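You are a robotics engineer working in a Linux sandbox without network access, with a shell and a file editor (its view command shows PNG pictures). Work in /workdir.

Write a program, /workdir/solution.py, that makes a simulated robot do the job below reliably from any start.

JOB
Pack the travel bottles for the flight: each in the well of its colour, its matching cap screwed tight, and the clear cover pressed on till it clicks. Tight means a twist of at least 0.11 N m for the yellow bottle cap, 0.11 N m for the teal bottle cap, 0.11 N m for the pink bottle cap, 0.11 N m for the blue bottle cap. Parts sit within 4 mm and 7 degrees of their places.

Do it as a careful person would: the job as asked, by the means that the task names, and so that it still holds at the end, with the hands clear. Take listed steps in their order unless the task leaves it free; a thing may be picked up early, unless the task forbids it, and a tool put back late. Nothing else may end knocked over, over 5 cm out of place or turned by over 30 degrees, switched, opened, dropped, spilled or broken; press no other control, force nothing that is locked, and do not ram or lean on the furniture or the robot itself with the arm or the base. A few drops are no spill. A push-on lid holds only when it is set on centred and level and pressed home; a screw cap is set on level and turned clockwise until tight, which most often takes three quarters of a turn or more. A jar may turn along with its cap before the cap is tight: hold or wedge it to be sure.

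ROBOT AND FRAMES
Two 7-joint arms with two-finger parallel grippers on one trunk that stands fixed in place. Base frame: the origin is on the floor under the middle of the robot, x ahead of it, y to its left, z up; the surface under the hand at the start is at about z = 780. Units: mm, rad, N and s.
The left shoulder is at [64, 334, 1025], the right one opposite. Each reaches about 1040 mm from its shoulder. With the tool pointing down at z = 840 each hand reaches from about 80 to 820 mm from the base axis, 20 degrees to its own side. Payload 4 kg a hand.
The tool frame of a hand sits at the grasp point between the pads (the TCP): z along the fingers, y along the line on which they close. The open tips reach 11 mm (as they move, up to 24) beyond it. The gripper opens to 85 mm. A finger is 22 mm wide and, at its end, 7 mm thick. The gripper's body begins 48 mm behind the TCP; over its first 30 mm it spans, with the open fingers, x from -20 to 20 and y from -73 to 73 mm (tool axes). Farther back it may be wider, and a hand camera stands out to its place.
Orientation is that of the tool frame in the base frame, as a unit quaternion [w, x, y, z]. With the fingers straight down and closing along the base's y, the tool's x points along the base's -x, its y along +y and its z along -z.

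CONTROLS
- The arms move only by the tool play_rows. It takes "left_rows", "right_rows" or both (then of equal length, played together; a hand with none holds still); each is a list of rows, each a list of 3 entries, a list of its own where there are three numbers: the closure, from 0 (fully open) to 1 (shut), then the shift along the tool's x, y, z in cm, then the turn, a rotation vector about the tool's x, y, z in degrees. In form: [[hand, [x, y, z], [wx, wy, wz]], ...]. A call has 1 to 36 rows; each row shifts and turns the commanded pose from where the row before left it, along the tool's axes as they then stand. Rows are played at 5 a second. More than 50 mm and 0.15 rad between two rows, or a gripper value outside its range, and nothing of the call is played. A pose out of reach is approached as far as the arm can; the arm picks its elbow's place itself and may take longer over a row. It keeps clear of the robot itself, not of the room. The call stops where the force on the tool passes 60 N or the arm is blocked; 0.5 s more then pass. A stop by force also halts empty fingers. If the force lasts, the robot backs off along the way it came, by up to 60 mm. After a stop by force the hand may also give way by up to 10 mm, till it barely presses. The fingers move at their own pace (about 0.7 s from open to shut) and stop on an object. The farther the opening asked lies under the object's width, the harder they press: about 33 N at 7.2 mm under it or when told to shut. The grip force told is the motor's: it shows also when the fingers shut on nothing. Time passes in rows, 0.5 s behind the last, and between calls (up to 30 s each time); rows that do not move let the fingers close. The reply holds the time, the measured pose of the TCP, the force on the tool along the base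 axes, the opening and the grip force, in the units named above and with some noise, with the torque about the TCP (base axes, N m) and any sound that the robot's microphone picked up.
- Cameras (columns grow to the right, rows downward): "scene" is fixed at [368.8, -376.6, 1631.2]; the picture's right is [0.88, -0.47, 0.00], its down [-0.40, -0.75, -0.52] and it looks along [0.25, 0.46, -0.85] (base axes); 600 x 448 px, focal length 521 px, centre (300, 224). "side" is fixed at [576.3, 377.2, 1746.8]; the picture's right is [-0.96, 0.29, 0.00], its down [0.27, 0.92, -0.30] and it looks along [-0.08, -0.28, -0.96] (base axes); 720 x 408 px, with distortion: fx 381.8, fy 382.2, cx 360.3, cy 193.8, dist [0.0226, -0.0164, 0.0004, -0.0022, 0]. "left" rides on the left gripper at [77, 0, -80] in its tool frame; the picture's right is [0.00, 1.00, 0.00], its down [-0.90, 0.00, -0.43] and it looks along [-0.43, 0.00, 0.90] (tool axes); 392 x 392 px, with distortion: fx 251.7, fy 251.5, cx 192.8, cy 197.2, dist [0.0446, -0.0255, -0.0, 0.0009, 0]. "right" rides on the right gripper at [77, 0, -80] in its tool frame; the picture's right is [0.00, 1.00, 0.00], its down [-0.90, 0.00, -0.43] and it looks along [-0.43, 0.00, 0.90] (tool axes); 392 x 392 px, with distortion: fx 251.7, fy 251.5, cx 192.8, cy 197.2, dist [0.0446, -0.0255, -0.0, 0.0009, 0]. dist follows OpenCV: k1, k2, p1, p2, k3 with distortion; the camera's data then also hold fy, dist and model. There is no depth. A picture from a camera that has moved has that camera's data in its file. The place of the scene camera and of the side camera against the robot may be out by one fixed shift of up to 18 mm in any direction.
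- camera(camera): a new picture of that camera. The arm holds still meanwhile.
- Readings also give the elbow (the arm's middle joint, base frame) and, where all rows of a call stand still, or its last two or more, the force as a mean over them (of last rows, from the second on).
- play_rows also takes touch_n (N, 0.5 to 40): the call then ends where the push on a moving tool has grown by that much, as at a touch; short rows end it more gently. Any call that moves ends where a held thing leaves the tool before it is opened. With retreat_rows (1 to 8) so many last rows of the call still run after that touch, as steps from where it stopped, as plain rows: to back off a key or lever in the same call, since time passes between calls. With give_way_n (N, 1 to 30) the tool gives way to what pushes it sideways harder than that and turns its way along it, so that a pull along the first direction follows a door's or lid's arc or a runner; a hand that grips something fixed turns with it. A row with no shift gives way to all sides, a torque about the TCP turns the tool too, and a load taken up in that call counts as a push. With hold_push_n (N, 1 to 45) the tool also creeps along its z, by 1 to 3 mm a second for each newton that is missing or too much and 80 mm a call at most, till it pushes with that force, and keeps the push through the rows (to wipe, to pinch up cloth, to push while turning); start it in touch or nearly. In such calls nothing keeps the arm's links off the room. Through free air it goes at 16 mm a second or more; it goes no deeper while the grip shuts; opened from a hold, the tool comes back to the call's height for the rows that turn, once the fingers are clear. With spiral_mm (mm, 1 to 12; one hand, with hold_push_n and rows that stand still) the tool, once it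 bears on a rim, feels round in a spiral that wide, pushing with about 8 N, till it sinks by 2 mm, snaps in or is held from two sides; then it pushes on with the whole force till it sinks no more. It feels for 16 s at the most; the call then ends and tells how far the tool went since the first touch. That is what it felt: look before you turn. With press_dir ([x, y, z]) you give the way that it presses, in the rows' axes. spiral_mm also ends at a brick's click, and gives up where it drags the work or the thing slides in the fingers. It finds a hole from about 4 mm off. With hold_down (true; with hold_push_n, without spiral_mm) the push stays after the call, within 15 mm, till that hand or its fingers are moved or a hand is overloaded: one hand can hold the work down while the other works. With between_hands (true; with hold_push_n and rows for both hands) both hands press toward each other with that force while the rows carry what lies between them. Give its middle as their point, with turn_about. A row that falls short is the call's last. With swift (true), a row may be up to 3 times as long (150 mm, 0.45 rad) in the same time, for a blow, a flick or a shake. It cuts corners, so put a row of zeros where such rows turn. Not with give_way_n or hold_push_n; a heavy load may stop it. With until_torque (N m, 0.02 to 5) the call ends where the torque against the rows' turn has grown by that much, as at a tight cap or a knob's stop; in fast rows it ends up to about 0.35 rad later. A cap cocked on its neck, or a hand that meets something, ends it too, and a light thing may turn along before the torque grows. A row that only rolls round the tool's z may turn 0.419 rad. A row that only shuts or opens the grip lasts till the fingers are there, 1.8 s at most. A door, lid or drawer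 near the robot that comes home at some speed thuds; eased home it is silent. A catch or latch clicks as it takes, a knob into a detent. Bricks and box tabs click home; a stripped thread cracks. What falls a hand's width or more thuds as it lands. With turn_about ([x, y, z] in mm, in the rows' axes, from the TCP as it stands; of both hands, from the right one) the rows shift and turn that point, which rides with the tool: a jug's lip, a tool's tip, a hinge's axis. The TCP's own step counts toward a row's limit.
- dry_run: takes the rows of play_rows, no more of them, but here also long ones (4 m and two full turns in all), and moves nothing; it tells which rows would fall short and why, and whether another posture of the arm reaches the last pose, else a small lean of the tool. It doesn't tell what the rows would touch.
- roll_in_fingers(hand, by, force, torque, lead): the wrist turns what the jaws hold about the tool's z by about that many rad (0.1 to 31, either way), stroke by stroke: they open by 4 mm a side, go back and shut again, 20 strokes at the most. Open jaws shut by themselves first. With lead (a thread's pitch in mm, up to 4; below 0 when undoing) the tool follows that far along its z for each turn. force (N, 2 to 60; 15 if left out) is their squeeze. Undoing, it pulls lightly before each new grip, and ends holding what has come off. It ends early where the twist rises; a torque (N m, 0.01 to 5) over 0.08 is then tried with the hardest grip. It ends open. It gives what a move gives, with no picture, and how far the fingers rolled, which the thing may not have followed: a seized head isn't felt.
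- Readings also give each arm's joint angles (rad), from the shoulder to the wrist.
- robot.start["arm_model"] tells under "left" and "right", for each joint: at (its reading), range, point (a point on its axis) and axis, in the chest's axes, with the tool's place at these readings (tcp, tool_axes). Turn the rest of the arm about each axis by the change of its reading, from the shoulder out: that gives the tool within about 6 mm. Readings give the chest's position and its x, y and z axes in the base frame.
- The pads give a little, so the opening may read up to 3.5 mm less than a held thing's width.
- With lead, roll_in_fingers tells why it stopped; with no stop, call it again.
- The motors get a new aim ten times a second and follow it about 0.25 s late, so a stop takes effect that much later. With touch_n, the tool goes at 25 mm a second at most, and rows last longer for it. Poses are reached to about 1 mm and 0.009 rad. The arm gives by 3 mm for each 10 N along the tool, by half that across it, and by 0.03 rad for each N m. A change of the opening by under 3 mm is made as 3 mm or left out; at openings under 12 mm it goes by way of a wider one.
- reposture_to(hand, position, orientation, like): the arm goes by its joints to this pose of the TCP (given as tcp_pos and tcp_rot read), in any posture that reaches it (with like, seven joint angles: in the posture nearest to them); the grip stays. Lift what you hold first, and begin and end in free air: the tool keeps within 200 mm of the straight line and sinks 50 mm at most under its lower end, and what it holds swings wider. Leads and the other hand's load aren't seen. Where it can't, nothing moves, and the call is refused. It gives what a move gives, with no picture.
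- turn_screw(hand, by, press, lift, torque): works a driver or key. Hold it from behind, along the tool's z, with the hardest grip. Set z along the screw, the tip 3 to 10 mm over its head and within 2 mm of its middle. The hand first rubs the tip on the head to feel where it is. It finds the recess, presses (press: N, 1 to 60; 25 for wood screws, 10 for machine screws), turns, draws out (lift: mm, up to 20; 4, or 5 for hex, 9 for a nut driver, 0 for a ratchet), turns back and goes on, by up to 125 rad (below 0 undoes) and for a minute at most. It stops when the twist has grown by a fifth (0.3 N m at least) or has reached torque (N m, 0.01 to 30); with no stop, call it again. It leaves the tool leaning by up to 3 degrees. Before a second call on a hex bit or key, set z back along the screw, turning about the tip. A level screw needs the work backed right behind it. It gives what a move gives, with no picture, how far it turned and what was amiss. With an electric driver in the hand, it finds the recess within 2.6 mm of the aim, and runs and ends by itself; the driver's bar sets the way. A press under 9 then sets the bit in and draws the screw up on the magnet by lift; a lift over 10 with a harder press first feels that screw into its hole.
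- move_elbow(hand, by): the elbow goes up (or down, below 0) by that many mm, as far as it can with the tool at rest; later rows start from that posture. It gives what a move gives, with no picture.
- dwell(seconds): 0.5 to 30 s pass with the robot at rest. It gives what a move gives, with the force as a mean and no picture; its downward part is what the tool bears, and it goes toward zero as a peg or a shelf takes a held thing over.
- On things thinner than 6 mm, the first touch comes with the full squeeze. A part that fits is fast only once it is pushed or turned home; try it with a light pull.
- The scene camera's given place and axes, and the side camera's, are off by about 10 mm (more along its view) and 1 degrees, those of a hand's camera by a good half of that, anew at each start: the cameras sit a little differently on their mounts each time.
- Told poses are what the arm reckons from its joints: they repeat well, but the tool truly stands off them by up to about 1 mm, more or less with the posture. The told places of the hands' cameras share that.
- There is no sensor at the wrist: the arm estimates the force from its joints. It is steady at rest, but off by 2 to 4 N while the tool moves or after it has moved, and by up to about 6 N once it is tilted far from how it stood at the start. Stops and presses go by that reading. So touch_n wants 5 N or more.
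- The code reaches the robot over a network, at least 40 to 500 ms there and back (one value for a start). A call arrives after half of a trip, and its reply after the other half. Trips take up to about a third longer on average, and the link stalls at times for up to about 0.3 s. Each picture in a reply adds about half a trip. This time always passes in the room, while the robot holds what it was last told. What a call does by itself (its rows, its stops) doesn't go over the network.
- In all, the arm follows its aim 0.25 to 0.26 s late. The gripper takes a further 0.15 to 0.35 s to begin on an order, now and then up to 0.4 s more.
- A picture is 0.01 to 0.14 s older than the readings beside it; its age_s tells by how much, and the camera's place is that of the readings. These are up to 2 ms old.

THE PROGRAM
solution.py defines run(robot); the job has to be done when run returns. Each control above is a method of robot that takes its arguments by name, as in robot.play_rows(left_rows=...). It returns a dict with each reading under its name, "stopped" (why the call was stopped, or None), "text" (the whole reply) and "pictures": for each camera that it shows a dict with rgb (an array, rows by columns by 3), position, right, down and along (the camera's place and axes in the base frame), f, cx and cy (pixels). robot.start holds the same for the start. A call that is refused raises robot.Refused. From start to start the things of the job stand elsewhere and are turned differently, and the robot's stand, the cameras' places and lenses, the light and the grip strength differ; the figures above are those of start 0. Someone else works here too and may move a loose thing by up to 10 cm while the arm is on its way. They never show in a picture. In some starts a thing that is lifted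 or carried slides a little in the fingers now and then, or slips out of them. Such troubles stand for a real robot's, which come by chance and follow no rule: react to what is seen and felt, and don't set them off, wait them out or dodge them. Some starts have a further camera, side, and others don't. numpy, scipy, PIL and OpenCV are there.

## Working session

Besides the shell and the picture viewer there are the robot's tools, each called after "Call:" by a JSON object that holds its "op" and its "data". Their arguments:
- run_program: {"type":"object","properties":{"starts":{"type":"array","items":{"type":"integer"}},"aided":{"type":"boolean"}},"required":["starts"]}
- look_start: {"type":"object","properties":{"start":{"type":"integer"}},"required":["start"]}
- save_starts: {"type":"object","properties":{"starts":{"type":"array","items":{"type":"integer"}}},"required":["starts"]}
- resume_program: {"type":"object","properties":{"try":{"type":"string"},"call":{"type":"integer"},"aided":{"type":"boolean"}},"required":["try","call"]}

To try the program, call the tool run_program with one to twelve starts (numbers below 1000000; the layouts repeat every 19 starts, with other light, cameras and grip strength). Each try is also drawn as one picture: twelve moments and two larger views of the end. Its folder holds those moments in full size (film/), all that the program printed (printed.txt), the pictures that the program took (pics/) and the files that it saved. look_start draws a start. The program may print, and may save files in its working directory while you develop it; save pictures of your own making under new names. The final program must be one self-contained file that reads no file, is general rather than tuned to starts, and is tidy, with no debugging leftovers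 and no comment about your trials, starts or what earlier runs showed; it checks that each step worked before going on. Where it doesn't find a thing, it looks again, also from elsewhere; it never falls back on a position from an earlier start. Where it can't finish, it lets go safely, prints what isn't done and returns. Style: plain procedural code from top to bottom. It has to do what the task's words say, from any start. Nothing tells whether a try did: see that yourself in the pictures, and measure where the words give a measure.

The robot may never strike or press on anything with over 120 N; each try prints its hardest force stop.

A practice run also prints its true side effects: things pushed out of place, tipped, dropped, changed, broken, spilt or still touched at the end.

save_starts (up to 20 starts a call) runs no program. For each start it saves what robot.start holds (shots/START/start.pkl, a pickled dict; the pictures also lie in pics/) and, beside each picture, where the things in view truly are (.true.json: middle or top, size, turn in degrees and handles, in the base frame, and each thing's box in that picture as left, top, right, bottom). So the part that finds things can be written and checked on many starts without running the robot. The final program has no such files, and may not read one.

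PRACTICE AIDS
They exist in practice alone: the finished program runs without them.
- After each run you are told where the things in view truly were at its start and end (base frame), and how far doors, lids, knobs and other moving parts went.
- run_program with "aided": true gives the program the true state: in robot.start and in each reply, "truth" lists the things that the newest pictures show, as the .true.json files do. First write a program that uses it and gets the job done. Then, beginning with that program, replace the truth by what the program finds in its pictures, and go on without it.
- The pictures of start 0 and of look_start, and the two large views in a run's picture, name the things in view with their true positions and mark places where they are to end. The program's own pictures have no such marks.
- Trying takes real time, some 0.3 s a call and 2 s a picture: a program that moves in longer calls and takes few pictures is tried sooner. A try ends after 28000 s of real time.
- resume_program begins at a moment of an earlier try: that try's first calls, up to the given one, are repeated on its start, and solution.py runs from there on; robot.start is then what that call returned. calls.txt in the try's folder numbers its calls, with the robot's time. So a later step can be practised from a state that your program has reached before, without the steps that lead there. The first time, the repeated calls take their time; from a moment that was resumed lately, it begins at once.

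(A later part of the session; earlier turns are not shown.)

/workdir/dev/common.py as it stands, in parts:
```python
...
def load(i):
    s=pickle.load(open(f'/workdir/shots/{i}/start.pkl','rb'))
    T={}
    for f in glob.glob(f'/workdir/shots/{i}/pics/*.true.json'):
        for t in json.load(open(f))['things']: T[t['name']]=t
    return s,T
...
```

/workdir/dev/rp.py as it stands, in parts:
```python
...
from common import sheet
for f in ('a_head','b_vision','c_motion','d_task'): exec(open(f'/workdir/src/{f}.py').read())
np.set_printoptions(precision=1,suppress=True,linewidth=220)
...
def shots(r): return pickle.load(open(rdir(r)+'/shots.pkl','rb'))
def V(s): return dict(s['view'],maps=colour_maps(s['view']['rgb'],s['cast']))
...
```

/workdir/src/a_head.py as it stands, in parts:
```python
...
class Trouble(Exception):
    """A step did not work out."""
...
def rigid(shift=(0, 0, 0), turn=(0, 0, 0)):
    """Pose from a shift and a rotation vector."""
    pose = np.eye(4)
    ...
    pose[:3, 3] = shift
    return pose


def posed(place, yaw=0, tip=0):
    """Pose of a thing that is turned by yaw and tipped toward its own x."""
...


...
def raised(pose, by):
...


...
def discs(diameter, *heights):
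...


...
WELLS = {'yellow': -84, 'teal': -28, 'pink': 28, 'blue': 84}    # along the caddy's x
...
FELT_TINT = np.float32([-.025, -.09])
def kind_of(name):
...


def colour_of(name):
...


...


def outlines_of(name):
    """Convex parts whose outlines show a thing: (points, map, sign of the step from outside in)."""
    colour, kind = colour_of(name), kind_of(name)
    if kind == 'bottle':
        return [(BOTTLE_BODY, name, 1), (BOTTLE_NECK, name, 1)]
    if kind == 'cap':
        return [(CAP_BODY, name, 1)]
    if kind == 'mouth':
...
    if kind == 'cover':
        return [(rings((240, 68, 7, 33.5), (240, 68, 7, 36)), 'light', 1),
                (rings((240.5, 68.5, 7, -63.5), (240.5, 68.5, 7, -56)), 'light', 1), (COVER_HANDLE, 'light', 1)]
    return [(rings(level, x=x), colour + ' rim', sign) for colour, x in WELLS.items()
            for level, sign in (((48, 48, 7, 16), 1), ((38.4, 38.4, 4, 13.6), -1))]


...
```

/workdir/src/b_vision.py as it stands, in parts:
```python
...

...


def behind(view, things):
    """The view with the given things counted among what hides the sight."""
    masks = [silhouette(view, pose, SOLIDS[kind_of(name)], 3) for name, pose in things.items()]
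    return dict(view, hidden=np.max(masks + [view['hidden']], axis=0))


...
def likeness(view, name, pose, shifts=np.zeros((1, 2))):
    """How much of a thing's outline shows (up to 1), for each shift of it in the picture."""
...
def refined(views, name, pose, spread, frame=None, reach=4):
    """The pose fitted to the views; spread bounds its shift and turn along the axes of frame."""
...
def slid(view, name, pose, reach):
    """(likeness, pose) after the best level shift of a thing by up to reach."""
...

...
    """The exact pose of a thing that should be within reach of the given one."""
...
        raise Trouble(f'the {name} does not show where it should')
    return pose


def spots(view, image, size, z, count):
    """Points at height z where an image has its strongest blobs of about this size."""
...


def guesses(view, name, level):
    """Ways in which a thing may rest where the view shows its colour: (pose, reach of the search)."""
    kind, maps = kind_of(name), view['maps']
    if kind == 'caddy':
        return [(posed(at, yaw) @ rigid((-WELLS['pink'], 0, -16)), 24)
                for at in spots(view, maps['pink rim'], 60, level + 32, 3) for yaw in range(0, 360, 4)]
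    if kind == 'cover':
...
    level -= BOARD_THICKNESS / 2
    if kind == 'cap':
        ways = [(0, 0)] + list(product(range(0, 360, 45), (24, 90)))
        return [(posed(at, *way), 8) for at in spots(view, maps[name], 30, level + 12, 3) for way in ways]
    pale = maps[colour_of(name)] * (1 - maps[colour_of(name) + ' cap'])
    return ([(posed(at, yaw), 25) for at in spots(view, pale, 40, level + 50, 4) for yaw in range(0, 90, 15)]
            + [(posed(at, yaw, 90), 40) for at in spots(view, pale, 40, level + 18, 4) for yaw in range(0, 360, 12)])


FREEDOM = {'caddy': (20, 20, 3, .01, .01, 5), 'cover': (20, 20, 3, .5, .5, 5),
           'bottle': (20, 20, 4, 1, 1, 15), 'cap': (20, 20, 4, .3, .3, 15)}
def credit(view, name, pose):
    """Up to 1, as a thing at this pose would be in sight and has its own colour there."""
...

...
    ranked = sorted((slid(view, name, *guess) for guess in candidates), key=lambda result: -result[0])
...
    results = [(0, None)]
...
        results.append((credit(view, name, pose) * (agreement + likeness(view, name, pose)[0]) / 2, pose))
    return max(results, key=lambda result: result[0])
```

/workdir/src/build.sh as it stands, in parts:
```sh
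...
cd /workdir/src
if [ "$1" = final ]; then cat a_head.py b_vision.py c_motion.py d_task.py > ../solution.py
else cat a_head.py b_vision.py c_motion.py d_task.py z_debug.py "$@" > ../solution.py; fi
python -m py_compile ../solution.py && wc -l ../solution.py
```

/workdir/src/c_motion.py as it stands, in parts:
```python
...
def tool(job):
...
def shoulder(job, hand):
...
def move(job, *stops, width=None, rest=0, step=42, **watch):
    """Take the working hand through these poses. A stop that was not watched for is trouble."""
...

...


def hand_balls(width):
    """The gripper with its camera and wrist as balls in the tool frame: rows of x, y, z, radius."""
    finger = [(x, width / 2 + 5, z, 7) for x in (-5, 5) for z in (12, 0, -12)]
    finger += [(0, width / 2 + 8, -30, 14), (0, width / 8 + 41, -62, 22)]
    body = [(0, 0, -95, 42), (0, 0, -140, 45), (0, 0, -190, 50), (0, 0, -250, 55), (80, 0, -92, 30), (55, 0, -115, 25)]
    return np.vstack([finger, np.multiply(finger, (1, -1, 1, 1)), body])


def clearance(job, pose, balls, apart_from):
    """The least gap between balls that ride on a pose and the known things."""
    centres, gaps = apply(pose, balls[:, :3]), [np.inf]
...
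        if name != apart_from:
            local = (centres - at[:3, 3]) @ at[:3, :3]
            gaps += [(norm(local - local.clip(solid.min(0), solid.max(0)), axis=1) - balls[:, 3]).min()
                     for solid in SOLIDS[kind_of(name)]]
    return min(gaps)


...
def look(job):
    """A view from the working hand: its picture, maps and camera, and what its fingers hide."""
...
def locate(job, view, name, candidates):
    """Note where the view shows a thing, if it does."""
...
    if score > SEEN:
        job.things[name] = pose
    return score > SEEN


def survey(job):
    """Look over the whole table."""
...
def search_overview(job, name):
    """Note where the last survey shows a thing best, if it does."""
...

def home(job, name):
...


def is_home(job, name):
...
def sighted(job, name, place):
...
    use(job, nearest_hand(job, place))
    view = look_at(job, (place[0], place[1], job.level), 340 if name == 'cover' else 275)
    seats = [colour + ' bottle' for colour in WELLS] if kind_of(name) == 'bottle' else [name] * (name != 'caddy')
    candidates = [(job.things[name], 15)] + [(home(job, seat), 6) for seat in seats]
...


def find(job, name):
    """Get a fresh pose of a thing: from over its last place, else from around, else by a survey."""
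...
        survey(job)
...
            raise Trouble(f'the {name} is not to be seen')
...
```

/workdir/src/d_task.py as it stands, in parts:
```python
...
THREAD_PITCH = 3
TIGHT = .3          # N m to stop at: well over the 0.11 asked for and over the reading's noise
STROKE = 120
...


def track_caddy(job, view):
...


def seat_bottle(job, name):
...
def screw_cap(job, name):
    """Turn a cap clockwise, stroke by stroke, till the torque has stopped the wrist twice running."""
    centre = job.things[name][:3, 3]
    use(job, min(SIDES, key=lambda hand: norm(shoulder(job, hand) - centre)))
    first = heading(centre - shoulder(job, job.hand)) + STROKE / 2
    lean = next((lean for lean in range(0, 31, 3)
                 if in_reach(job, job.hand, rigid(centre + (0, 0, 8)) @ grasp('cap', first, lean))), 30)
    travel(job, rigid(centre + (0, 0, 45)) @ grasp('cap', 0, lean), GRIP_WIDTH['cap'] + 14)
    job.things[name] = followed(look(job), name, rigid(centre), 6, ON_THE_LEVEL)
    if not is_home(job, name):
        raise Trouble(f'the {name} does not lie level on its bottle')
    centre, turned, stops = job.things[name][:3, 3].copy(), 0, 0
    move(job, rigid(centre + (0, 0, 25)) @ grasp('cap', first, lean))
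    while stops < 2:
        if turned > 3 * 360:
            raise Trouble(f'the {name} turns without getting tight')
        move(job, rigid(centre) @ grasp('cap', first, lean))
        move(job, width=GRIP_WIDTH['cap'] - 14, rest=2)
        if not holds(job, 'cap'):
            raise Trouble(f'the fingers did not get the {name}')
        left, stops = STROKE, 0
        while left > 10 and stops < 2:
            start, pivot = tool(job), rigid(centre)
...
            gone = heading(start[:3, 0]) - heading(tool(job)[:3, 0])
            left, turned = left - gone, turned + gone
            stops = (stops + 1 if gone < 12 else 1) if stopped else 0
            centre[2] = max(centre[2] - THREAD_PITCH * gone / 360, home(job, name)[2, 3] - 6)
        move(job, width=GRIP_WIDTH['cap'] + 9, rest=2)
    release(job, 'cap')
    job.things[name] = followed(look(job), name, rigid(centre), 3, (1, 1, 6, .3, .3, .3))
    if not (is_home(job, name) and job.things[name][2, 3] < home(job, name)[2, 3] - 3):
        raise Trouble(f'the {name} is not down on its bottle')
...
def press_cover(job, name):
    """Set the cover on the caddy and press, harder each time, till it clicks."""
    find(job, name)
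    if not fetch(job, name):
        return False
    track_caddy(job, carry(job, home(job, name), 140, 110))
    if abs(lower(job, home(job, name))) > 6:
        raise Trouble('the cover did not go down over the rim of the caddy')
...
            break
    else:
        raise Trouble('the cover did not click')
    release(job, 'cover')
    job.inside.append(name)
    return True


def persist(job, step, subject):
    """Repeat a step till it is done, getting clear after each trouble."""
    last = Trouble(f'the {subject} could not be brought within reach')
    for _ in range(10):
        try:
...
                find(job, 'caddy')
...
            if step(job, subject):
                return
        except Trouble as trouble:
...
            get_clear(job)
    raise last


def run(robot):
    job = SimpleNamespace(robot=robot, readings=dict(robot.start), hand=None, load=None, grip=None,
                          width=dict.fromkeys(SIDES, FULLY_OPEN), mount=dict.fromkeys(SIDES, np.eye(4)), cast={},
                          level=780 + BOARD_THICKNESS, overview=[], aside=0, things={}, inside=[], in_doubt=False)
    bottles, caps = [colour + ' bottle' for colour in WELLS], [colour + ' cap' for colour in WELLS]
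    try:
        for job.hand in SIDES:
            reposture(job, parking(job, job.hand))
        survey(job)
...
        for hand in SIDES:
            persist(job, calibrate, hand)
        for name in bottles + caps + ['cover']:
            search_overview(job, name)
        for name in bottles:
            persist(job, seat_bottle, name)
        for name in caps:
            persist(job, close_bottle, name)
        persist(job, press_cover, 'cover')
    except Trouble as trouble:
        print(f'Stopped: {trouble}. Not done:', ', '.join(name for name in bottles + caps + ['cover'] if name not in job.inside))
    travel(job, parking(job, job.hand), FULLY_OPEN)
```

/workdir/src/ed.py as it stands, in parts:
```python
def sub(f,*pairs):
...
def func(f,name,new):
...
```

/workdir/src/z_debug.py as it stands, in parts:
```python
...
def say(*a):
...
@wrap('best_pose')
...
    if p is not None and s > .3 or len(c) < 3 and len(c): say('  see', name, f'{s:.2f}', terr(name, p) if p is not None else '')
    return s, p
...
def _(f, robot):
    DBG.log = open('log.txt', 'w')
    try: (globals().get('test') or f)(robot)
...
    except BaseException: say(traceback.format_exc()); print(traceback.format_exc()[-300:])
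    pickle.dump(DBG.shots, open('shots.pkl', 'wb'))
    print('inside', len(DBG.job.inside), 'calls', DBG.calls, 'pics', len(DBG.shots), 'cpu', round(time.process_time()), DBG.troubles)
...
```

View /workdir/dev/o.png

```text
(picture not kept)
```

```bash
cd /workdir/src; cat > /tmp/e.py <<'E'
import sys; sys.path.insert(0,'/workdir/src')
from ed import *
sub('a_head.py',"return [(discs(15.2, 45), 'light', 1), (discs(3.6, 45), 'light', -1)]","return [(discs(3.6, 45), 'light', -1)]",
'''def outlines_of(name):''','''def seat(name):
    """Where a thing belongs, in the caddy's frame; a cap as it lies on the neck before it is turned."""
    return rigid((WELLS.get(colour_of(name), 0), 0, {'bottle': 37, 'cap': 81.5, 'cover': 55.5}[kind_of(name)]))


def outlines_of(name):''')
func('b_vision.py','followed','''
def followed(view, name, pose, reach, spread, contents=()):
    """The exact pose of a thing that should be within reach of the given one."""
    pose = slid(view, name, pose, reach)[1]
    pose = refined([behind(view, seated(pose, contents))], name, pose, spread, reach=3)[1]
    if likeness(view, name, pose)[0] < (.3 if contents else .4):
        raise Trouble(f'the {name} does not show where it should')
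    return pose
''')
func('b_vision.py','best_pose','''
def best_pose(view, name, candidates, contents=()):
    """(score, pose) of the best of several guesses, each slid and the leading ones fitted."""
    ranked = sorted((slid(view, name, *guess) for guess in candidates), key=lambda result: -result[0])
    ranked = [(score, pose) for score, pose in ranked[:40] if score > .3 and credit(view, name, pose) > .3]
    results = [(0, None)]
    for _, pose in ranked[:3] + [result for result in ranked[3:13] if result[0] > ranked[0][0] - .08]:
        agreement, pose = refined([behind(view, seated(pose, contents))], name, pose, FREEDOM[kind_of(name)])
        results.append((credit(view, name, pose) * (agreement + likeness(view, name, pose)[0]) / 2, pose))
    return max(results, key=lambda result: result[0])
''')
sub('b_vision.py','''def behind(view''','''def seated(caddy, names):
    return {name: caddy @ seat(name) for name in names}


def behind(view''',
'''        return [(posed(at, yaw) @ rigid((0, 0, -55)), 22)
                for at in spots(view, maps['light'], 30, level + 118, 5) for yaw in range(0, 180, 3)]''',
'''        white = maps['light'] - 4 * norm(maps['tint'] - FELT_TINT / 2, axis=2)
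        return [(posed(at, yaw) @ rigid((0, 0, -55)), 22) for yaw in range(0, 180, 3)
                for at in handles]'''.replace('''        return [(posed(at, yaw) @ rigid((0, 0, -55)), 22) for yaw in range(0, 180, 3)
                for at in handles]''','''        handles = spots(view, np.maximum(white, np.percentile(white, 65)), 24, level + 118, 6)
        return [(posed(at, yaw) @ rigid((0, 0, -55)), 22) for at in handles for yaw in range(0, 180, 3)]'''),
"list(product(range(0, 360, 45), (25, 90)))","list(product(range(0, 360, 45), (24, 90)))")
sub('c_motion.py',"score, pose = best_pose(view, name, candidates)\n","score, pose = best_pose(view, name, candidates, job.inside * (name == 'caddy'))\n",
"for name, at in job.things.items():\n        if name != apart_from:","for name, at in {**job.things, **seated(job.things.get('caddy'), job.inside)}.items():\n        if name != apart_from:")
func('c_motion.py','home','''
def home(job, name):
    return job.things['caddy'] @ seat(name)
''')
func('c_motion.py','find','''
def find(job, name):
    """Get a fresh pose of a thing: from over its last place, else from around, else by a survey."""
    places = [job.things[name][:3, 3] + (x, y, 0) for x, y in ((0, 0), (-100, 0), (0, 120), (0, -120), (70, 0))
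              if name in job.things]
    place = next((place for place in places if sighted(job, name, place)), None)
    if place is None:
        survey(job)
        if not search_overview(job, name):
            raise Trouble(f'the {name} is not to be seen')
    if place is None or norm((job.things[name][:3, 3] - place)[:2]) > 25:
        if not sighted(job, name, job.things[name][:3, 3]):
            raise Trouble(f'the {name} is not to be seen from close by')
''')
sub('c_motion.py','"""The view down on a place, if it shows the thing."""','"""Look straight down on a place; note where the thing is, if it shows."""',
"return view if locate(job, view, name, candidates + guesses(view, name, job.level)) else None","return locate(job, view, name, candidates + guesses(view, name, job.level))",
'''def hand_balls(width):''','''def pressed(job, pose, depth):
    """The aim that presses straight down from a pose: the arm gives way upward and a little outward."""
    outward = (pose[:3, 3] - shoulder(job, job.hand)) * (1, 1, 0)
    return rigid(-.2 * depth * outward / norm(outward)) @ raised(pose, -depth)


def hand_balls(width):''')
func('d_task.py','packed','')
func('d_task.py','track_caddy','''
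def track_caddy(job, view):
    job.things['caddy'] = followed(view, 'caddy', job.things['caddy'], 12, ON_THE_LEVEL, job.inside)
''')
sub('d_task.py','STROKE = 120\n','STROKE = 120\nON_THE_LEVEL = (10, 10, .3, .1, .1, 3)  # how a thing may have moved that still stands where it stood\n',
"followed(look(job), name, home(job, name), 6, FREEDOM['cap'])","followed(look(job), name, rigid(centre), 6, ON_THE_LEVEL)",
'''            arc = [pivot @ posed((0, 0, -min(8, 2 * k) - THREAD_PITCH * angle / 360), -angle) @ inv(pivot) @ start
                   for k, angle in enumerate(np.linspace(0, left, int(left / 4) + 2)[1:], 1)]
            stopped = move(job, *arc, raised(arc[-1], 8), until_torque=TIGHT)['stopped']
''','''            arc = [pivot @ posed((0, 0, -THREAD_PITCH * angle / 360), -angle) @ inv(pivot) @ start
                   for angle in np.linspace(0, left, int(left / 4) + 2)[1:]]
            bearing_down = [pressed(job, pose, min(8, 3 * k + 3)) for k, pose in enumerate(arc)]
            stopped = move(job, *bearing_down, arc[-1], until_torque=TIGHT)['stopped']
''',
'''    for force in 25, 40:
        if move(job, raised(tool(job), -55), step=2, touch_n=force).get('heard'):
            break
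''','''    for depth in 22, 32, 42, 52:
        if move(job, pressed(job, tool(job), depth), tool(job), step=4).get('heard'):
            break
''',
'''    for _ in range(10):
        try:
            if step''','''    for _ in range(10):
        try:
            if job.in_doubt:
                find(job, 'caddy')
                job.in_doubt = False
            if step''','''            last = trouble
''','''            last, job.in_doubt = trouble, True
''',"things={}, inside=[])","things={}, inside=[], in_doubt=False)",
"        search_overview(job, 'caddy')\n","        job.in_doubt = not search_overview(job, 'caddy')\n")
sub('c_motion.py',"        find(job, 'caddy')\n        raise","        raise")
sub('z_debug.py',"def _(f, view, name, c):\n    s, p = f(view, name, c)","def _(f, view, name, c, *a):\n    s, p = f(view, name, c, *a)",
"except BaseException: say(traceback.format_exc()); print(traceback.format_exc()[-300:])","except KeyboardInterrupt: print('aborted')\n    except BaseException: say(traceback.format_exc()); print(traceback.format_exc()[-300:])")
E
python /tmp/e.py; ./build.sh; cd ../dev; cat > t3.py <<'E'
from rp import *
for r in '16_0','16_8':
  S=shots(r)
  for k in range(8):
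    v=V(S[k]); t=time.time(); sc,p=best_pose(v,'cover',guesses(v,'cover',789)); print(r,k,round(sc,2),p[:3,3] if p is not None else '',round(time.time()-t,1))
E
python t3.py
```

```text
1057 ../solution.py
16_0 0 0.3 [584.   42.6 852.7] 0.5
16_0 1 0  0.5
16_0 2 0  0.5
16_0 3 0.2 [ 728.9 -484.3  849.4] 0.8
16_0 4 0.28 [609.   42.4 855.4] 0.8
16_0 5 0  0.6
16_0 6 0  0.5
16_0 7 0.64 [671.3 323.6 852.1] 0.7
16_8 0 0.2 [742.3 165.3 845.1] 0.7
16_8 1 0  0.7
16_8 2 0.07 [ 337.9 -216.9  852.3] 0.6
16_8 3 0  0.6
16_8 4 0.81 [744.4 166.9 858.2] 0.7
16_8 5 0.23 [590.3 -99.  850.8] 0.6
16_8 6 0  0.6
16_8 7 0.8 [744.4 165.5 860. ] 0.6
```

Call:
{"op": "run_program", "data": {"starts": [8,0,12,13], "aided": true}}

```text
start 8: the program ran to its end; ended at 996 s after 329 calls; force stops 0; side effects: none; picture: runs/017_start8/film.png
truly, at the start (base frame, mm): bottle caddy middle [645.0, -110.0, 805.0], turned -90.0 degrees; yellow travel bottle middle [705.0, -410.0, 834.0], turned -90.0 degrees; teal travel bottle middle [595.0, -320.0, 834.0], turned -90.0 degrees; pink travel bottle middle [595.0, -410.0, 834.0], turned -90.0 degrees; blue travel bottle middle [705.0, -320.0, 834.0], turned -90.0 degrees; yellow bottle cap middle [575.0, 80.0, 799.0], turned -90.0 degrees; teal bottle cap middle [575.0, 220.0, 799.0], turned -90.0 degrees; pink bottle cap middle [495.0, -134.0, 794.0], turned 8.0 degrees; blue bottle cap middle [525.0, 304.0, 799.0], turned 22.0 degrees; clear caddy cover middle [745.0, 170.0, 852.0], turned -90.0 degrees; grey felt board middle [675.0, -110.0, 784.0], turned -90.0 degrees
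truly, at the end (base frame, mm): bottle caddy middle [647.0, -111.0, 805.0], turned -91.0 degrees; yellow travel bottle middle [648.0, -27.0, 842.0], turned -94.0 degrees; teal travel bottle middle [647.0, -83.0, 842.0], turned -4.0 degrees; pink travel bottle middle [646.0, -139.0, 842.0], turned -4.0 degrees; blue travel bottle middle [645.0, -195.0, 842.0], turned -3.0 degrees; yellow bottle cap middle [648.0, -27.0, 880.0], turned -136.0 degrees; teal bottle cap middle [647.0, -83.0, 880.0], turned -80.0 degrees; pink bottle cap middle [646.0, -139.0, 880.0], turned -30.0 degrees; blue bottle cap middle [645.0, -195.0, 880.0], turned 34.0 degrees; clear caddy cover middle [647.0, -111.0, 861.0], turned -91.0 degrees; left hasp middle [494.0, -840.0, 873.0], turned to 100.0 degrees (shut 0.0, open 100.0)
truly, parts that move: iron heat dial turns from 0 (shut) to 270 (open) degrees: 0 at the start, 0 to 0 on the way, 0 at the end; left hasp turns from 0 (shut) to 100 (open) degrees: 100 at the start, 100 to 100 on the way, 100 at the end
inside 9 calls 329 pics 62 cpu 41 []

start 0: the program ran to its end; ended at 778 s after 312 calls; force stops 0; side effects: none; picture: runs/017_start0/film.png
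truly, at the start (base frame, mm): bottle caddy middle [575.0, 43.0, 805.0], turned -89.0 degrees; yellow travel bottle middle [642.0, -256.0, 834.0], turned -89.0 degrees; teal travel bottle middle [530.0, -168.0, 834.0], turned -89.0 degrees; pink travel bottle middle [532.0, -258.0, 834.0], turned -89.0 degrees; blue travel bottle middle [640.0, -166.0, 834.0], turned -89.0 degrees; yellow bottle cap middle [461.0, 442.0, 799.0], turned -10.0 degrees; teal bottle cap middle [498.0, 371.0, 799.0], turned -89.0 degrees; pink bottle cap middle [559.0, 303.0, 799.0], turned -89.0 degrees; blue bottle cap middle [514.0, 446.0, 799.0], turned -132.0 degrees; clear caddy cover middle [669.0, 325.0, 852.0], turned -89.0 degrees; grey felt board middle [605.0, 44.0, 784.0], turned -89.0 degrees
truly, at the end (base frame, mm): bottle caddy middle [580.0, 41.0, 805.0], turned -89.0 degrees; yellow travel bottle middle [578.0, 125.0, 842.0], turned -92.0 degrees; teal travel bottle middle [579.0, 69.0, 842.0], turned -1.0 degrees; pink travel bottle middle [580.0, 14.0, 842.0], turned -1.0 degrees; blue travel bottle middle [581.0, -42.0, 842.0], turned 0.0 degrees; yellow bottle cap middle [578.0, 125.0, 880.0], turned -28.0 degrees; teal bottle cap middle [579.0, 69.0, 880.0], turned -102.0 degrees; pink bottle cap middle [580.0, 14.0, 880.0], turned -44.0 degrees; blue bottle cap middle [581.0, -42.0, 880.0], turned -150.0 degrees; clear caddy cover middle [580.0, 41.0, 861.0], turned -89.0 degrees; left hasp middle [444.0, -690.0, 873.0], turned to 100.0 degrees (shut 0.0, open 100.0); iron heat dial middle [745.0, -485.0, 865.0], turned to 0.0 degrees (shut 0.0, open 270.0); iron middle [730.0, -485.0, 862.0], turned 0.0 degrees
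truly, parts that move: iron heat dial turns from 0 (shut) to 270 (open) degrees: 0 at the start, 0 to 0 on the way, 0 at the end; left hasp turns from 0 (shut) to 100 (open) degrees: 100 at the start, 100 to 100 on the way, 100 at the end
inside 9 calls 312 pics 59 cpu 36 []

start 12: the program ran to its end; ended at 354 s after 175 calls; force stops 0; side effects: none; picture: runs/017_start12/film.png
truly, at the start (base frame, mm): bottle caddy middle [695.0, -10.0, 805.0], turned -90.0 degrees; yellow travel bottle middle [755.0, -310.0, 834.0], turned -90.0 degrees; teal travel bottle middle [488.0, -296.0, 798.0], turned 81.0 degrees; pink travel bottle middle [645.0, -310.0, 834.0], turned -90.0 degrees; blue travel bottle middle [755.0, -220.0, 834.0], turned -90.0 degrees; yellow bottle cap middle [625.0, 180.0, 799.0], turned -90.0 degrees; teal bottle cap middle [548.0, 372.0, 795.0], turned 83.0 degrees; pink bottle cap middle [548.0, -9.0, 795.0], turned 121.0 degrees; blue bottle cap middle [664.0, 396.0, 799.0], turned 165.0 degrees; clear caddy cover middle [795.0, 270.0, 852.0], turned -90.0 degrees; grey felt board middle [725.0, -10.0, 784.0], turned -90.0 degrees
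truly, at the end (base frame, mm): bottle caddy middle [695.0, -10.0, 805.0], turned -90.0 degrees; yellow travel bottle middle [695.0, 73.0, 842.0], turned -90.0 degrees; teal travel bottle middle [696.0, 17.0, 842.0], turned 90.0 degrees; pink travel bottle middle [520.0, -119.0, 825.0], turned 160.0 degrees; blue travel bottle middle [755.0, -220.0, 834.0], turned -90.0 degrees; yellow bottle cap middle [625.0, 180.0, 799.0], turned -90.0 degrees; teal bottle cap middle [548.0, 372.0, 795.0], turned 83.0 degrees; pink bottle cap middle [548.0, -9.0, 795.0], turned 121.0 degrees; blue bottle cap middle [664.0, 396.0, 799.0], turned 165.0 degrees; clear caddy cover middle [795.0, 270.0, 852.0], turned -90.0 degrees; grey felt board middle [725.0, -10.0, 784.0], turned -90.0 degrees; leaflet middle [1010.0, -10.0, 913.0], turned -90.0 degrees
truly, parts that move: left hasp turns from 0 (shut) to 100 (open) degrees: 100 at the start, 100 to 100 on the way, 100 at the end; iron heat dial turns from 0 (shut) to 270 (open) degrees: 0 at the start, 0 to 0 on the way, 0 at the end
aborted
inside 2 calls 175 pics 51 cpu 40 ['58:the yellow bottle does not stand in its well', '132:the pink bottle did not go down into its well', '150:the pink bottle did not go down into its well', '168:the pink bottle did not go down into its well']

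start 13: the program ran to its end; ended at 584 s after 258 calls; force stops 0; side effects: none; picture: runs/017_start13/film.png
truly, at the start (base frame, mm): bottle caddy middle [599.0, -53.0, 805.0], turned -90.0 degrees; yellow travel bottle middle [659.0, -353.0, 834.0], turned -90.0 degrees; teal travel bottle middle [393.0, -37.0, 798.0], turned 4.0 degrees; pink travel bottle middle [391.0, -325.0, 798.0], turned 3.0 degrees; blue travel bottle middle [659.0, -263.0, 834.0], turned -90.0 degrees; yellow bottle cap middle [481.0, 356.0, 799.0], turned -162.0 degrees; teal bottle cap middle [529.0, 277.0, 799.0], turned -90.0 degrees; pink bottle cap middle [589.0, 207.0, 799.0], turned -90.0 degrees; blue bottle cap middle [519.0, 207.0, 799.0], turned -90.0 degrees; clear caddy cover middle [699.0, 227.0, 852.0], turned -90.0 degrees; grey felt board middle [629.0, -53.0, 784.0], turned -90.0 degrees
truly, at the end (base frame, mm): bottle caddy middle [599.0, -53.0, 805.0], turned -90.0 degrees; yellow travel bottle middle [599.0, 31.0, 842.0], turned -93.0 degrees; teal travel bottle middle [599.0, -26.0, 842.0], turned -90.0 degrees; pink travel bottle middle [598.0, -82.0, 842.0], turned -90.0 degrees; blue travel bottle middle [599.0, -139.0, 842.0], turned 0.0 degrees; yellow bottle cap middle [599.0, 31.0, 880.0], turned -163.0 degrees; teal bottle cap middle [520.0, 91.0, 799.0], turned 131.0 degrees; pink bottle cap middle [589.0, 207.0, 799.0], turned -90.0 degrees; blue bottle cap middle [519.0, 207.0, 799.0], turned -90.0 degrees; clear caddy cover middle [699.0, 227.0, 852.0], turned -90.0 degrees; grey felt board middle [629.0, -53.0, 784.0], turned -90.0 degrees; leaflet middle [910.0, -60.0, 913.0], turned -90.0 degrees
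truly, parts that move: iron heat dial turns from 0 (shut) to 270 (open) degrees: 0 at the start, 0 to 0 on the way, 0 at the end
aborted
inside 5 calls 258 pics 67 cpu 48 ['85:the teal bottle does not stand in its well', '205:the teal cap did not go down over the neck', '234:the teal cap does not show where it should', '251:the teal cap did not go down over the neck']
```

```bash
cd /workdir; cat > dev/lg <<'E'
#!/bin/bash
# lg RUN_START from to [all]
d=$(printf "/workdir/runs/%03d_start%s" ${1%_*} ${1#*_})
awk -v a=$2 -v b=$3 '$1>=a && $1<=b' $d/log.txt | { if [ -z "$4" ]; then grep -v "   \. " ; else cat; fi; } | sed -E 's/^ *([0-9]+) +[0-9.]+ +/\1 /; s/ +/ /g; s/\[ /[/g; s/array//g; s/stopped in row/STOP/; s/ \((left|right).*//' | { if [ "$4" = q ]; then cat; else sed 's/ q \[[^]]*\]//'; fi; } | cut -c1-170
E
chmod +x dev/lg; dev/lg 17_12 53 58 | cut -c1-150; echo; dev/lg 17_12 121 133 a; echo; dev/lg 17_13 80 85; echo; dev/lg 17_13 194 205;  dev/lg 17_13 222 234; dev/lg 17_13 248 251; grep mount runs/017_start1[23]/log.txt | cut -c40-170
```

```text
53 picture 22
53 grip yellow bottle shift [-0.3 2.1 2.5] turn [0. 0.5 -0. ] 0.91 [680.2 70.4 882.3] tilt 0.7 yaw -89.5 ERR [-0.8 -1.6 -1.7] T0 y-89.0
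53 follow caddy 0.88 [-0. -0.2 0.1] [695. -11.3 804. ] tilt 0.0 yaw -89.8 ERR [-0. -1.3 -1. ] T0 y-90.0
55 lowered yellow bottle -0.3
58 picture 23
58 follow yellow bottle 1.00 [0.3 0.7 4.8] [694.9 73.4 845.7] tilt 0.6 yaw -90.0 ERR [-1.1 -0.6 3.7] T0 y-90.0
58 TROUBLE the yellow bottle does not stand in its well

121 . l 26 [401.1 481.1 1099.6 -0.1 -14.9 0.1] w 84.8 F [2.7 1.2 1.3] Mz 0.05 
122 . r 13 [593.3 -311.5 963.2 0. -16.9 -0. ] w 84.8 F [1.6 -1. -1.7] Mz -0.01 
123 picture 39
123 see pink bottle 0.96 [644.8 -311. 834.6] tilt 0.2 yaw 0.2 ERR [-0.2 -1. 0.6] T0 y-90.0
123 plan pink bottle 1 0.0s ('right', ([643. , -311. , 858.4, 0.2, -10.2, -0. ]), ([696.4, -40.8, 865.5, 89.9, -9.9, 0.1]))
124 . r 4 [631.9 -310.6 923.4 0.5 -10.1 -0. ] w 58.0 F [1.6 -0.2 -2.8] Mz -0.04 
125 picture 40
125 follow pink bottle 1.00 [0.3 -0.2 -0.3] [645.2 -311.2 834.3] tilt 0.1 yaw 0.2 ERR [0.2 -1.2 0.3] T0 y-90.0
126 . r 3 {'touch_n': 10} [643.9 -312.1 858.1 0. -10.2 -0.1] w 58.0 F [0.2 0.3 -1.1] Mz -0.1 
127 . r 2 [643.9 -312. 858.3 0. -10.2 -0.1] w 34.9 F [-0.1 0.4 -0.8] Mz -0.06 
128 . r 3 [643.7 -311.8 883.4 0. -10.2 -0.1] w 34.9 F [0.6 0.3 -3.7] Mz -0.1 
129 . r 17 [688.5 -97.5 970.9 75.7 -10.4 -0.1] w 34.9 F [0.6 -0.2 -2.9] Mz -0.05 right hand out of reach, approached as far as the arm can=row 14 (row 14: joint 1 at its 
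130 picture 41
130 grip pink bottle shift [-0.8 1.3 -0.7] turn [0.1 -0.8 -0. ] 0.71 [690.1 -96.9 947.6] tilt 0.4 yaw -104.3 ERR [1.1 0.1 0.6] T1 y-14.0
130 follow caddy 0.69 [-1.1 0.2 -0.1] [695.2 -11. 804.6] tilt 0.1 yaw -89.7 ERR [0.2 -1. -0.4] T0 y-90.0
131 . r 3 [688.5 -96.6 970.6 75.7 -10.4 -0.1] w 34.9 F [0.4 0.4 -3.4] Mz 0.0 right hand out of reach, approached as far as the arm can=row 1 (row 1: joint 1 at its end (1
132 . r 4 {'touch_n': 6} [689.1 -92.8 961.1 76.7 -10.3 -0.1] w 34.9 F [1.2 -0.9 -1.9] Mz -0.01 right hand out of reach, approached as far as the arm can=row 1 (row 1: joi
132 lowered pink bottle -inf
132 TROUBLE the pink bottle did not go down into its well
133 . r 3 [689.7 -95. 968.3 76.8 -10.7 -0.3] w 34.9 F [1.5 -0.6 -3.3] Mz 0.0 right hand out of reach, approached as far as the arm can=row 2 (row 2: joint 1 at its end (1

80 picture 29
80 grip teal bottle shift [-0.7 1.1 -1.7] turn [0.1 -1.1 0. ] 0.55 [600.5 -40.5 949.2] tilt 0.9 yaw -90.2 ERR [0.5 1.5 3.2] T1 y-90.0
80 follow caddy 0.71 [0.2 0.5 -0. ] [599.7 -53.3 805.9] tilt 0.1 yaw -89.9 ERR [0.7 -0.3 0.9] T0 y-90.0
82 lowered teal bottle 2.0
85 picture 30
85 follow teal bottle 0.74 [-0.5 3.2 5.9] [599.2 -22. 848.8] tilt 1.0 yaw -89.6 ERR [0.2 3. 6.8] T0 y-90.0
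85 TROUBLE the teal bottle does not stand in its well

194 picture 51
194 follow yellow cap 0.99 [0.9 0.6 0.5] [599.5 30.8 881.2] tilt 0.0 yaw -0.0 ERR [0.5 -0.2 1.2] T0 y-163.0
194 STEP teal cap
196 picture 52
196 see teal cap 0.95 [528.7 277. 798.1] tilt 0.0 yaw 1.0 ERR [-0.3 0. -0.9] T0 y-90.0
196 plan teal cap 1 0.1s ('left', ([528.7, 277. , 816.1, 1. , -0. , -0. ]), ([599.2, -25.5, 904.8, 0.1, 0.1, -0.1]))
198 picture 53
198 follow teal cap 1.00 [-1.1 0.1 -1.3] [527.7 277.1 796.9] tilt 0.1 yaw 1.0 ERR [-1.3 0.1 -2.1] T0 y-90.0
203 picture 54
203 grip teal cap shift [0.3 -0.2 -2.1] turn [-0. 0.1 -0. ] 0.86 [569.9 0.1 929.2] tilt 0.1 yaw -89.8 ERR [-1.1 0.1 0.2] T0 y-91.0
203 follow caddy 0.54 [0.3 0.1 -0.1] [599.4 -53.5 805.2] tilt 0.1 yaw -90.2 ERR [0.4 -0.5 0.2] T0 y-90.0
203 follow mouth 1.00 [-0.6 -1.1 0. ] [599. -26.5 842.1] tilt 0.1 yaw -90.2
203 neck [-0.6 -1.1 0. ] 1.00 [599.1 -26.5 842.1] tilt 0.1 yaw -90.2 ERR [0.1 -0.5 0.1] T0 y-90.0
205 lowered teal cap -inf
205 TROUBLE the teal cap did not go down over the neck
223 picture 59
223 grip teal cap shift [0.2 0.5 4.5] turn [0. 0.2 0. ] 0.55 [542.5 117.4 821.6] tilt 0.1 yaw -120.3 ERR [-2.5 0.4 -9.4] T160 y177.0
225 lowered teal cap -5.4
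227 STEP teal cap
231 picture 60
231 see teal cap 0.96 [544.6 119.1 800. ] tilt 0.0 yaw -0.0 ERR [-0.4 2.1 -31. ] T160 y177.0
231 plan teal cap 1 0.1s ('right', ([544.6, 119.1, 818. , 45. , -0. , -0. ]), ([598.8, -25.5, 903.8, -0.2, 0. , -0. ]))
234 picture 61
234 TROUBLE the teal cap does not show where it should
249 picture 65
249 grip teal cap shift [-0. 0.8 -0.2] turn [0. 0.1 0. ] 0.91 [575.6 -28.5 917.9] tilt 0.4 yaw -90.1 ERR [-0.4 -1.5 0.9] T179 y131.0
249 follow caddy 0.49 [-0.1 0.3 0. ] [599.9 -54.6 805. ] tilt 0.0 yaw -90.1 ERR [0.9 -1.6 0. ] T0 y-90.0
249 follow mouth 1.00 [-0.7 -0.6 0. ] [599.3 -27.3 842. ] tilt 0.0 yaw -90.1
249 neck [-0.7 -0.6 0. ] 1.00 [599.3 -27.3 842. ] tilt 0.0 yaw -90.1 ERR [0.3 -1.3 0. ] T0 y-90.0
251 lowered teal cap 12.2
251 TROUBLE the teal cap did not go down over the neck
ount left [ 5.3 -1.9  6. ] [ 0.   0.4 -0.1] [696.7 -10.8 804.4] tilt 0.0 yaw -90.1 ERR [ 1.7 -0.8 -0.6] T0 y-90.0
ount right [4.3 5.1 6.4] [-0.3  0.5 -0.3] [695.  -11.1 803.9] tilt 0.0 yaw -89.8 ERR [-0.  -1.1 -1.1] T0 y-90.0
ount left [-5.7  3.4 -3.7] [-0.   0.1  0. ] [599.1 -53.  804.9] tilt 0.0 yaw -90.0 ERR [ 0.1  0.  -0.1] T0 y-90.0
ount right [ 0.9  2.4 -6.3] [0.  0.3 0.1] [599.9 -53.6 805.8] tilt 0.0 yaw -89.9 ERR [ 0.9 -0.6  0.8] T0 y-90.0
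```

```bash
cd /workdir; grep -h -o "reach.*" runs/017_start1[23]/log.txt | cut -c40-330 | sed -n '1p;2p;12p;13p;14p'; dev/lg 17_13 202 227 q | cut -c1-125; python - <<'E'
import pickle,numpy as np
s=pickle.load(open('/workdir/shots/0/start.pkl','rb'))
for h in 'left','right':
    m=s['arm_model'][h]; J=m['joints'] if 'joints' in m else m
    print(h,[(j['range'],np.round(j['axis'],2).tolist()) for j in J][:2],[j['range'] for j in J])
E
```

```text
=row 14 (row 14: joint 1 at its end (1 is at the shoulder); short by 20.0 mm and 0.122 rad)
=row 1 (row 1: joint 1 at its end (1 is at the shoulder); short by 28.0 mm and 0.122 rad)
=row 1 (row 1: joint 1 at its end (1 is at the shoulder); short by 14.0 mm and 0.122 rad)
=row 1 (row 1: joint 1 at its end (1 is at the shoulder); short by 34.0 mm and 0.105 rad)
=row 2 (row 2: joint 1 at its end (1 is at the shoulder); short by 7.0 mm and 0.0 rad)
202 . l 13 [569.6 -0.1 945.1 0.2 0. -0. ] w 28.9 F [-0.1 1.3 -0.4] Mz 0.2 q [0.6 -0.4 1.4 -0.3] left hand out of reach, appro
203 picture 54
203 grip teal cap shift [0.3 -0.2 -2.1] turn [-0. 0.1 -0. ] 0.86 [569.9 0.1 929.2] tilt 0.1 yaw -89.8 ERR [-1.1 0.1 0.2] T0 y
203 follow caddy 0.54 [0.3 0.1 -0.1] [599.4 -53.5 805.2] tilt 0.1 yaw -90.2 ERR [0.4 -0.5 0.2] T0 y-90.0
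203 follow mouth 1.00 [-0.6 -1.1 0. ] [599. -26.5 842.1] tilt 0.1 yaw -90.2
203 neck [-0.6 -1.1 0. ] 1.00 [599.1 -26.5 842.1] tilt 0.1 yaw -90.2 ERR [0.1 -0.5 0.1] T0 y-90.0
204 . l 2 [569.3 0.3 945.4 0.2 0. -0. ] w 28.9 F [-0.2 1.5 -0.5] Mz 0.18 q [0.6 -0.4 1.4 -0.3] left hand out of reach, approa
205 . l 2 {'touch_n': 6} [578.1 -8.7 927.3 -0.2 0.1 -0. ] w 28.9 F [0.7 1. -0.7] Mz 0.15 q [-1. 0.8 1.5 -1. ] left hand out o
205 lowered teal cap -inf
205 TROUBLE the teal cap did not go down over the neck
206 . l 3 [578. -8.8 927.5 -0.2 0.1 -0. ] w 28.9 F [0.7 0.9 -0.7] Mz 0.16 q [-1. 0.8 1.5 -1. ] left hand out of reach, approa
207 . l 8 [578. -8.8 927.5 -0.2 0.1 -0. ] w 28.9 F [0.7 0.9 -0.7] Mz 0.15 q [-1. 0.8 1.5 -1. ] left hand out of reach, approa
208 . l 4 {'touch_n': 6} [579.1 -8.9 907.4 -0.2 0.1 -0. ] w 28.9 F [1.6 1.9 -0.5] Mz 0.26 q [-1. 0.8 1.5 -1. ] left hand out 
209 . l 2 [579.1 -9. 907.6 -0.2 0.1 -0. ] w 38.7 F [1.6 1.9 -0.4] Mz 0.26 q [-1. 0.8 1.5 -1. ] 
210 . l 3 [578.7 -9.2 927.3 -0.2 0.1 -0. ] w 38.7 F [0.6 1.2 -0.2] Mz 0.03 q [-1. 0.8 1.5 -1. ] left hand out of reach, appro
211 . l 6 [578.6 -9.1 926.9 -0.2 0.1 -0. ] w 84.8 F [0.6 1.2 -0.1] Mz 0.02 q [-1. 0.8 1.5 -1. ] left hand out of reach, appro
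212 picture 55
212 see caddy 0.67 [598.7 -53.5 804.3] tilt 0.0 yaw -90.2 ERR [-0.3 -0.5 -0.7] T0 y-90.0
212 STEP teal cap
213 . l 6 [578.6 -9.1 926.9 -0.2 0.1 -0. ] w 84.8 F [0.6 1.2 -0.2] Mz 0.03 q [-1. 0.8 1.5 -1. ] left hand out of reach, appro
214 picture 56
214 see teal cap 0.68 [546.9 9.3 795.8] tilt 24.0 yaw 179.7 ERR [-5.1 0.3 -7.2] T160 y-151.0
215 . l 6 [578.6 -9.1 926.9 -0.2 0.1 -0. ] w 84.8 F [0.5 1.2 -0.2] Mz 0.03 q [-1. 0.8 1.5 -1. ] left hand out of reach, appro
216 picture 57
216 see teal cap 0.69 [546. 9.4 794.3] tilt 24.1 yaw 179.0 ERR [-6. 0.4 -8.7] T160 y-151.0
216 plan teal cap 27 4.3s ('left', ([533.9, 9.4, 810.3, 0. , -45. , -0. ]), ([529.6, 126. , 815.8, -30.2, -45. , -0. ]))
217 . l 12 [578.6 -9.1 926.9 -0.2 0.1 -0. ] w 50.8 F [0.5 1.1 -0.2] Mz 0.03 q [-1. 0.8 1.5 -1. ] left hand out of reach, appr
218 picture 58
218 follow teal cap 0.88 [0.6 -0.3 0.1] [546.5 9. 794.3] tilt 0.0 yaw 0.0 ERR [-5.5 0. -8.7] T160 y-151.0
219 . l 9 {'touch_n': 10} [534.4 9.7 811.2 0.2 -45. 0. ] w 50.8 F [-2. 0.5 1.6] Mz -0.08 q [-0.6 1.9 1. -2.5] 
220 . l 2 [534.3 9.8 813.2 0.2 -45.3 0. ] w 28.3 F [-3.5 1.4 7.2] Mz -0.05 q [-0.6 1.9 1. -2.5] 
221 . l 3 [534.7 9.8 836. 0.4 -45. -0. ] w 28.3 F [-1.3 1.5 -1.7] Mz -0.2 q [-0.6 1.8 1. -2.4] 
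222 . l 8 [529.5 125.6 840.7 -30.4 -44.8 0.1] w 28.3 F [-0.8 -0.4 -1.4] Mz 0.16 q [-0.8 2.7 0.7 -2.3] 
223 picture 59
223 grip teal cap shift [0.2 0.5 4.5] turn [0. 0.2 0. ] 0.55 [542.5 117.4 821.6] tilt 0.1 yaw -120.3 ERR [-2.5 0.4 -9.4] T160
224 . l 2 [528.1 128.4 840.4 -30.3 -44.8 -0. ] w 28.3 F [-1.1 0.8 -1.1] Mz 0.0 q [-0.8 2.7 0.7 -2.3] 
225 . l 1 {'touch_n': 6} [526.2 128.1 813.5 -30.3 -44.8 -0. ] w 28.3 F [-0.8 0.7 1.1] Mz -0.08 q [-0.8 2.7 0.8 -2.3] STOP 1
225 lowered teal cap -5.4
226 . l 2 [527. 128.9 813.3 -30.3 -44.8 -0. ] w 38.4 F [-0.5 0. 0. ] Mz -0.12 q [-0.8 2.7 0.8 -2.3] 
227 . l 4 [493.2 147.7 851.9 -30.4 -43.8 0.1] w 38.4 F [-0.3 1.7 -0.3] Mz -0.18 q [-0.9 2.7 0.7 -2.3] 
227 STEP teal capTraceback (most recent call last):
  File "<stdin>", line 5, in <module>
TypeError: string indices must be integers, not 'str'
```

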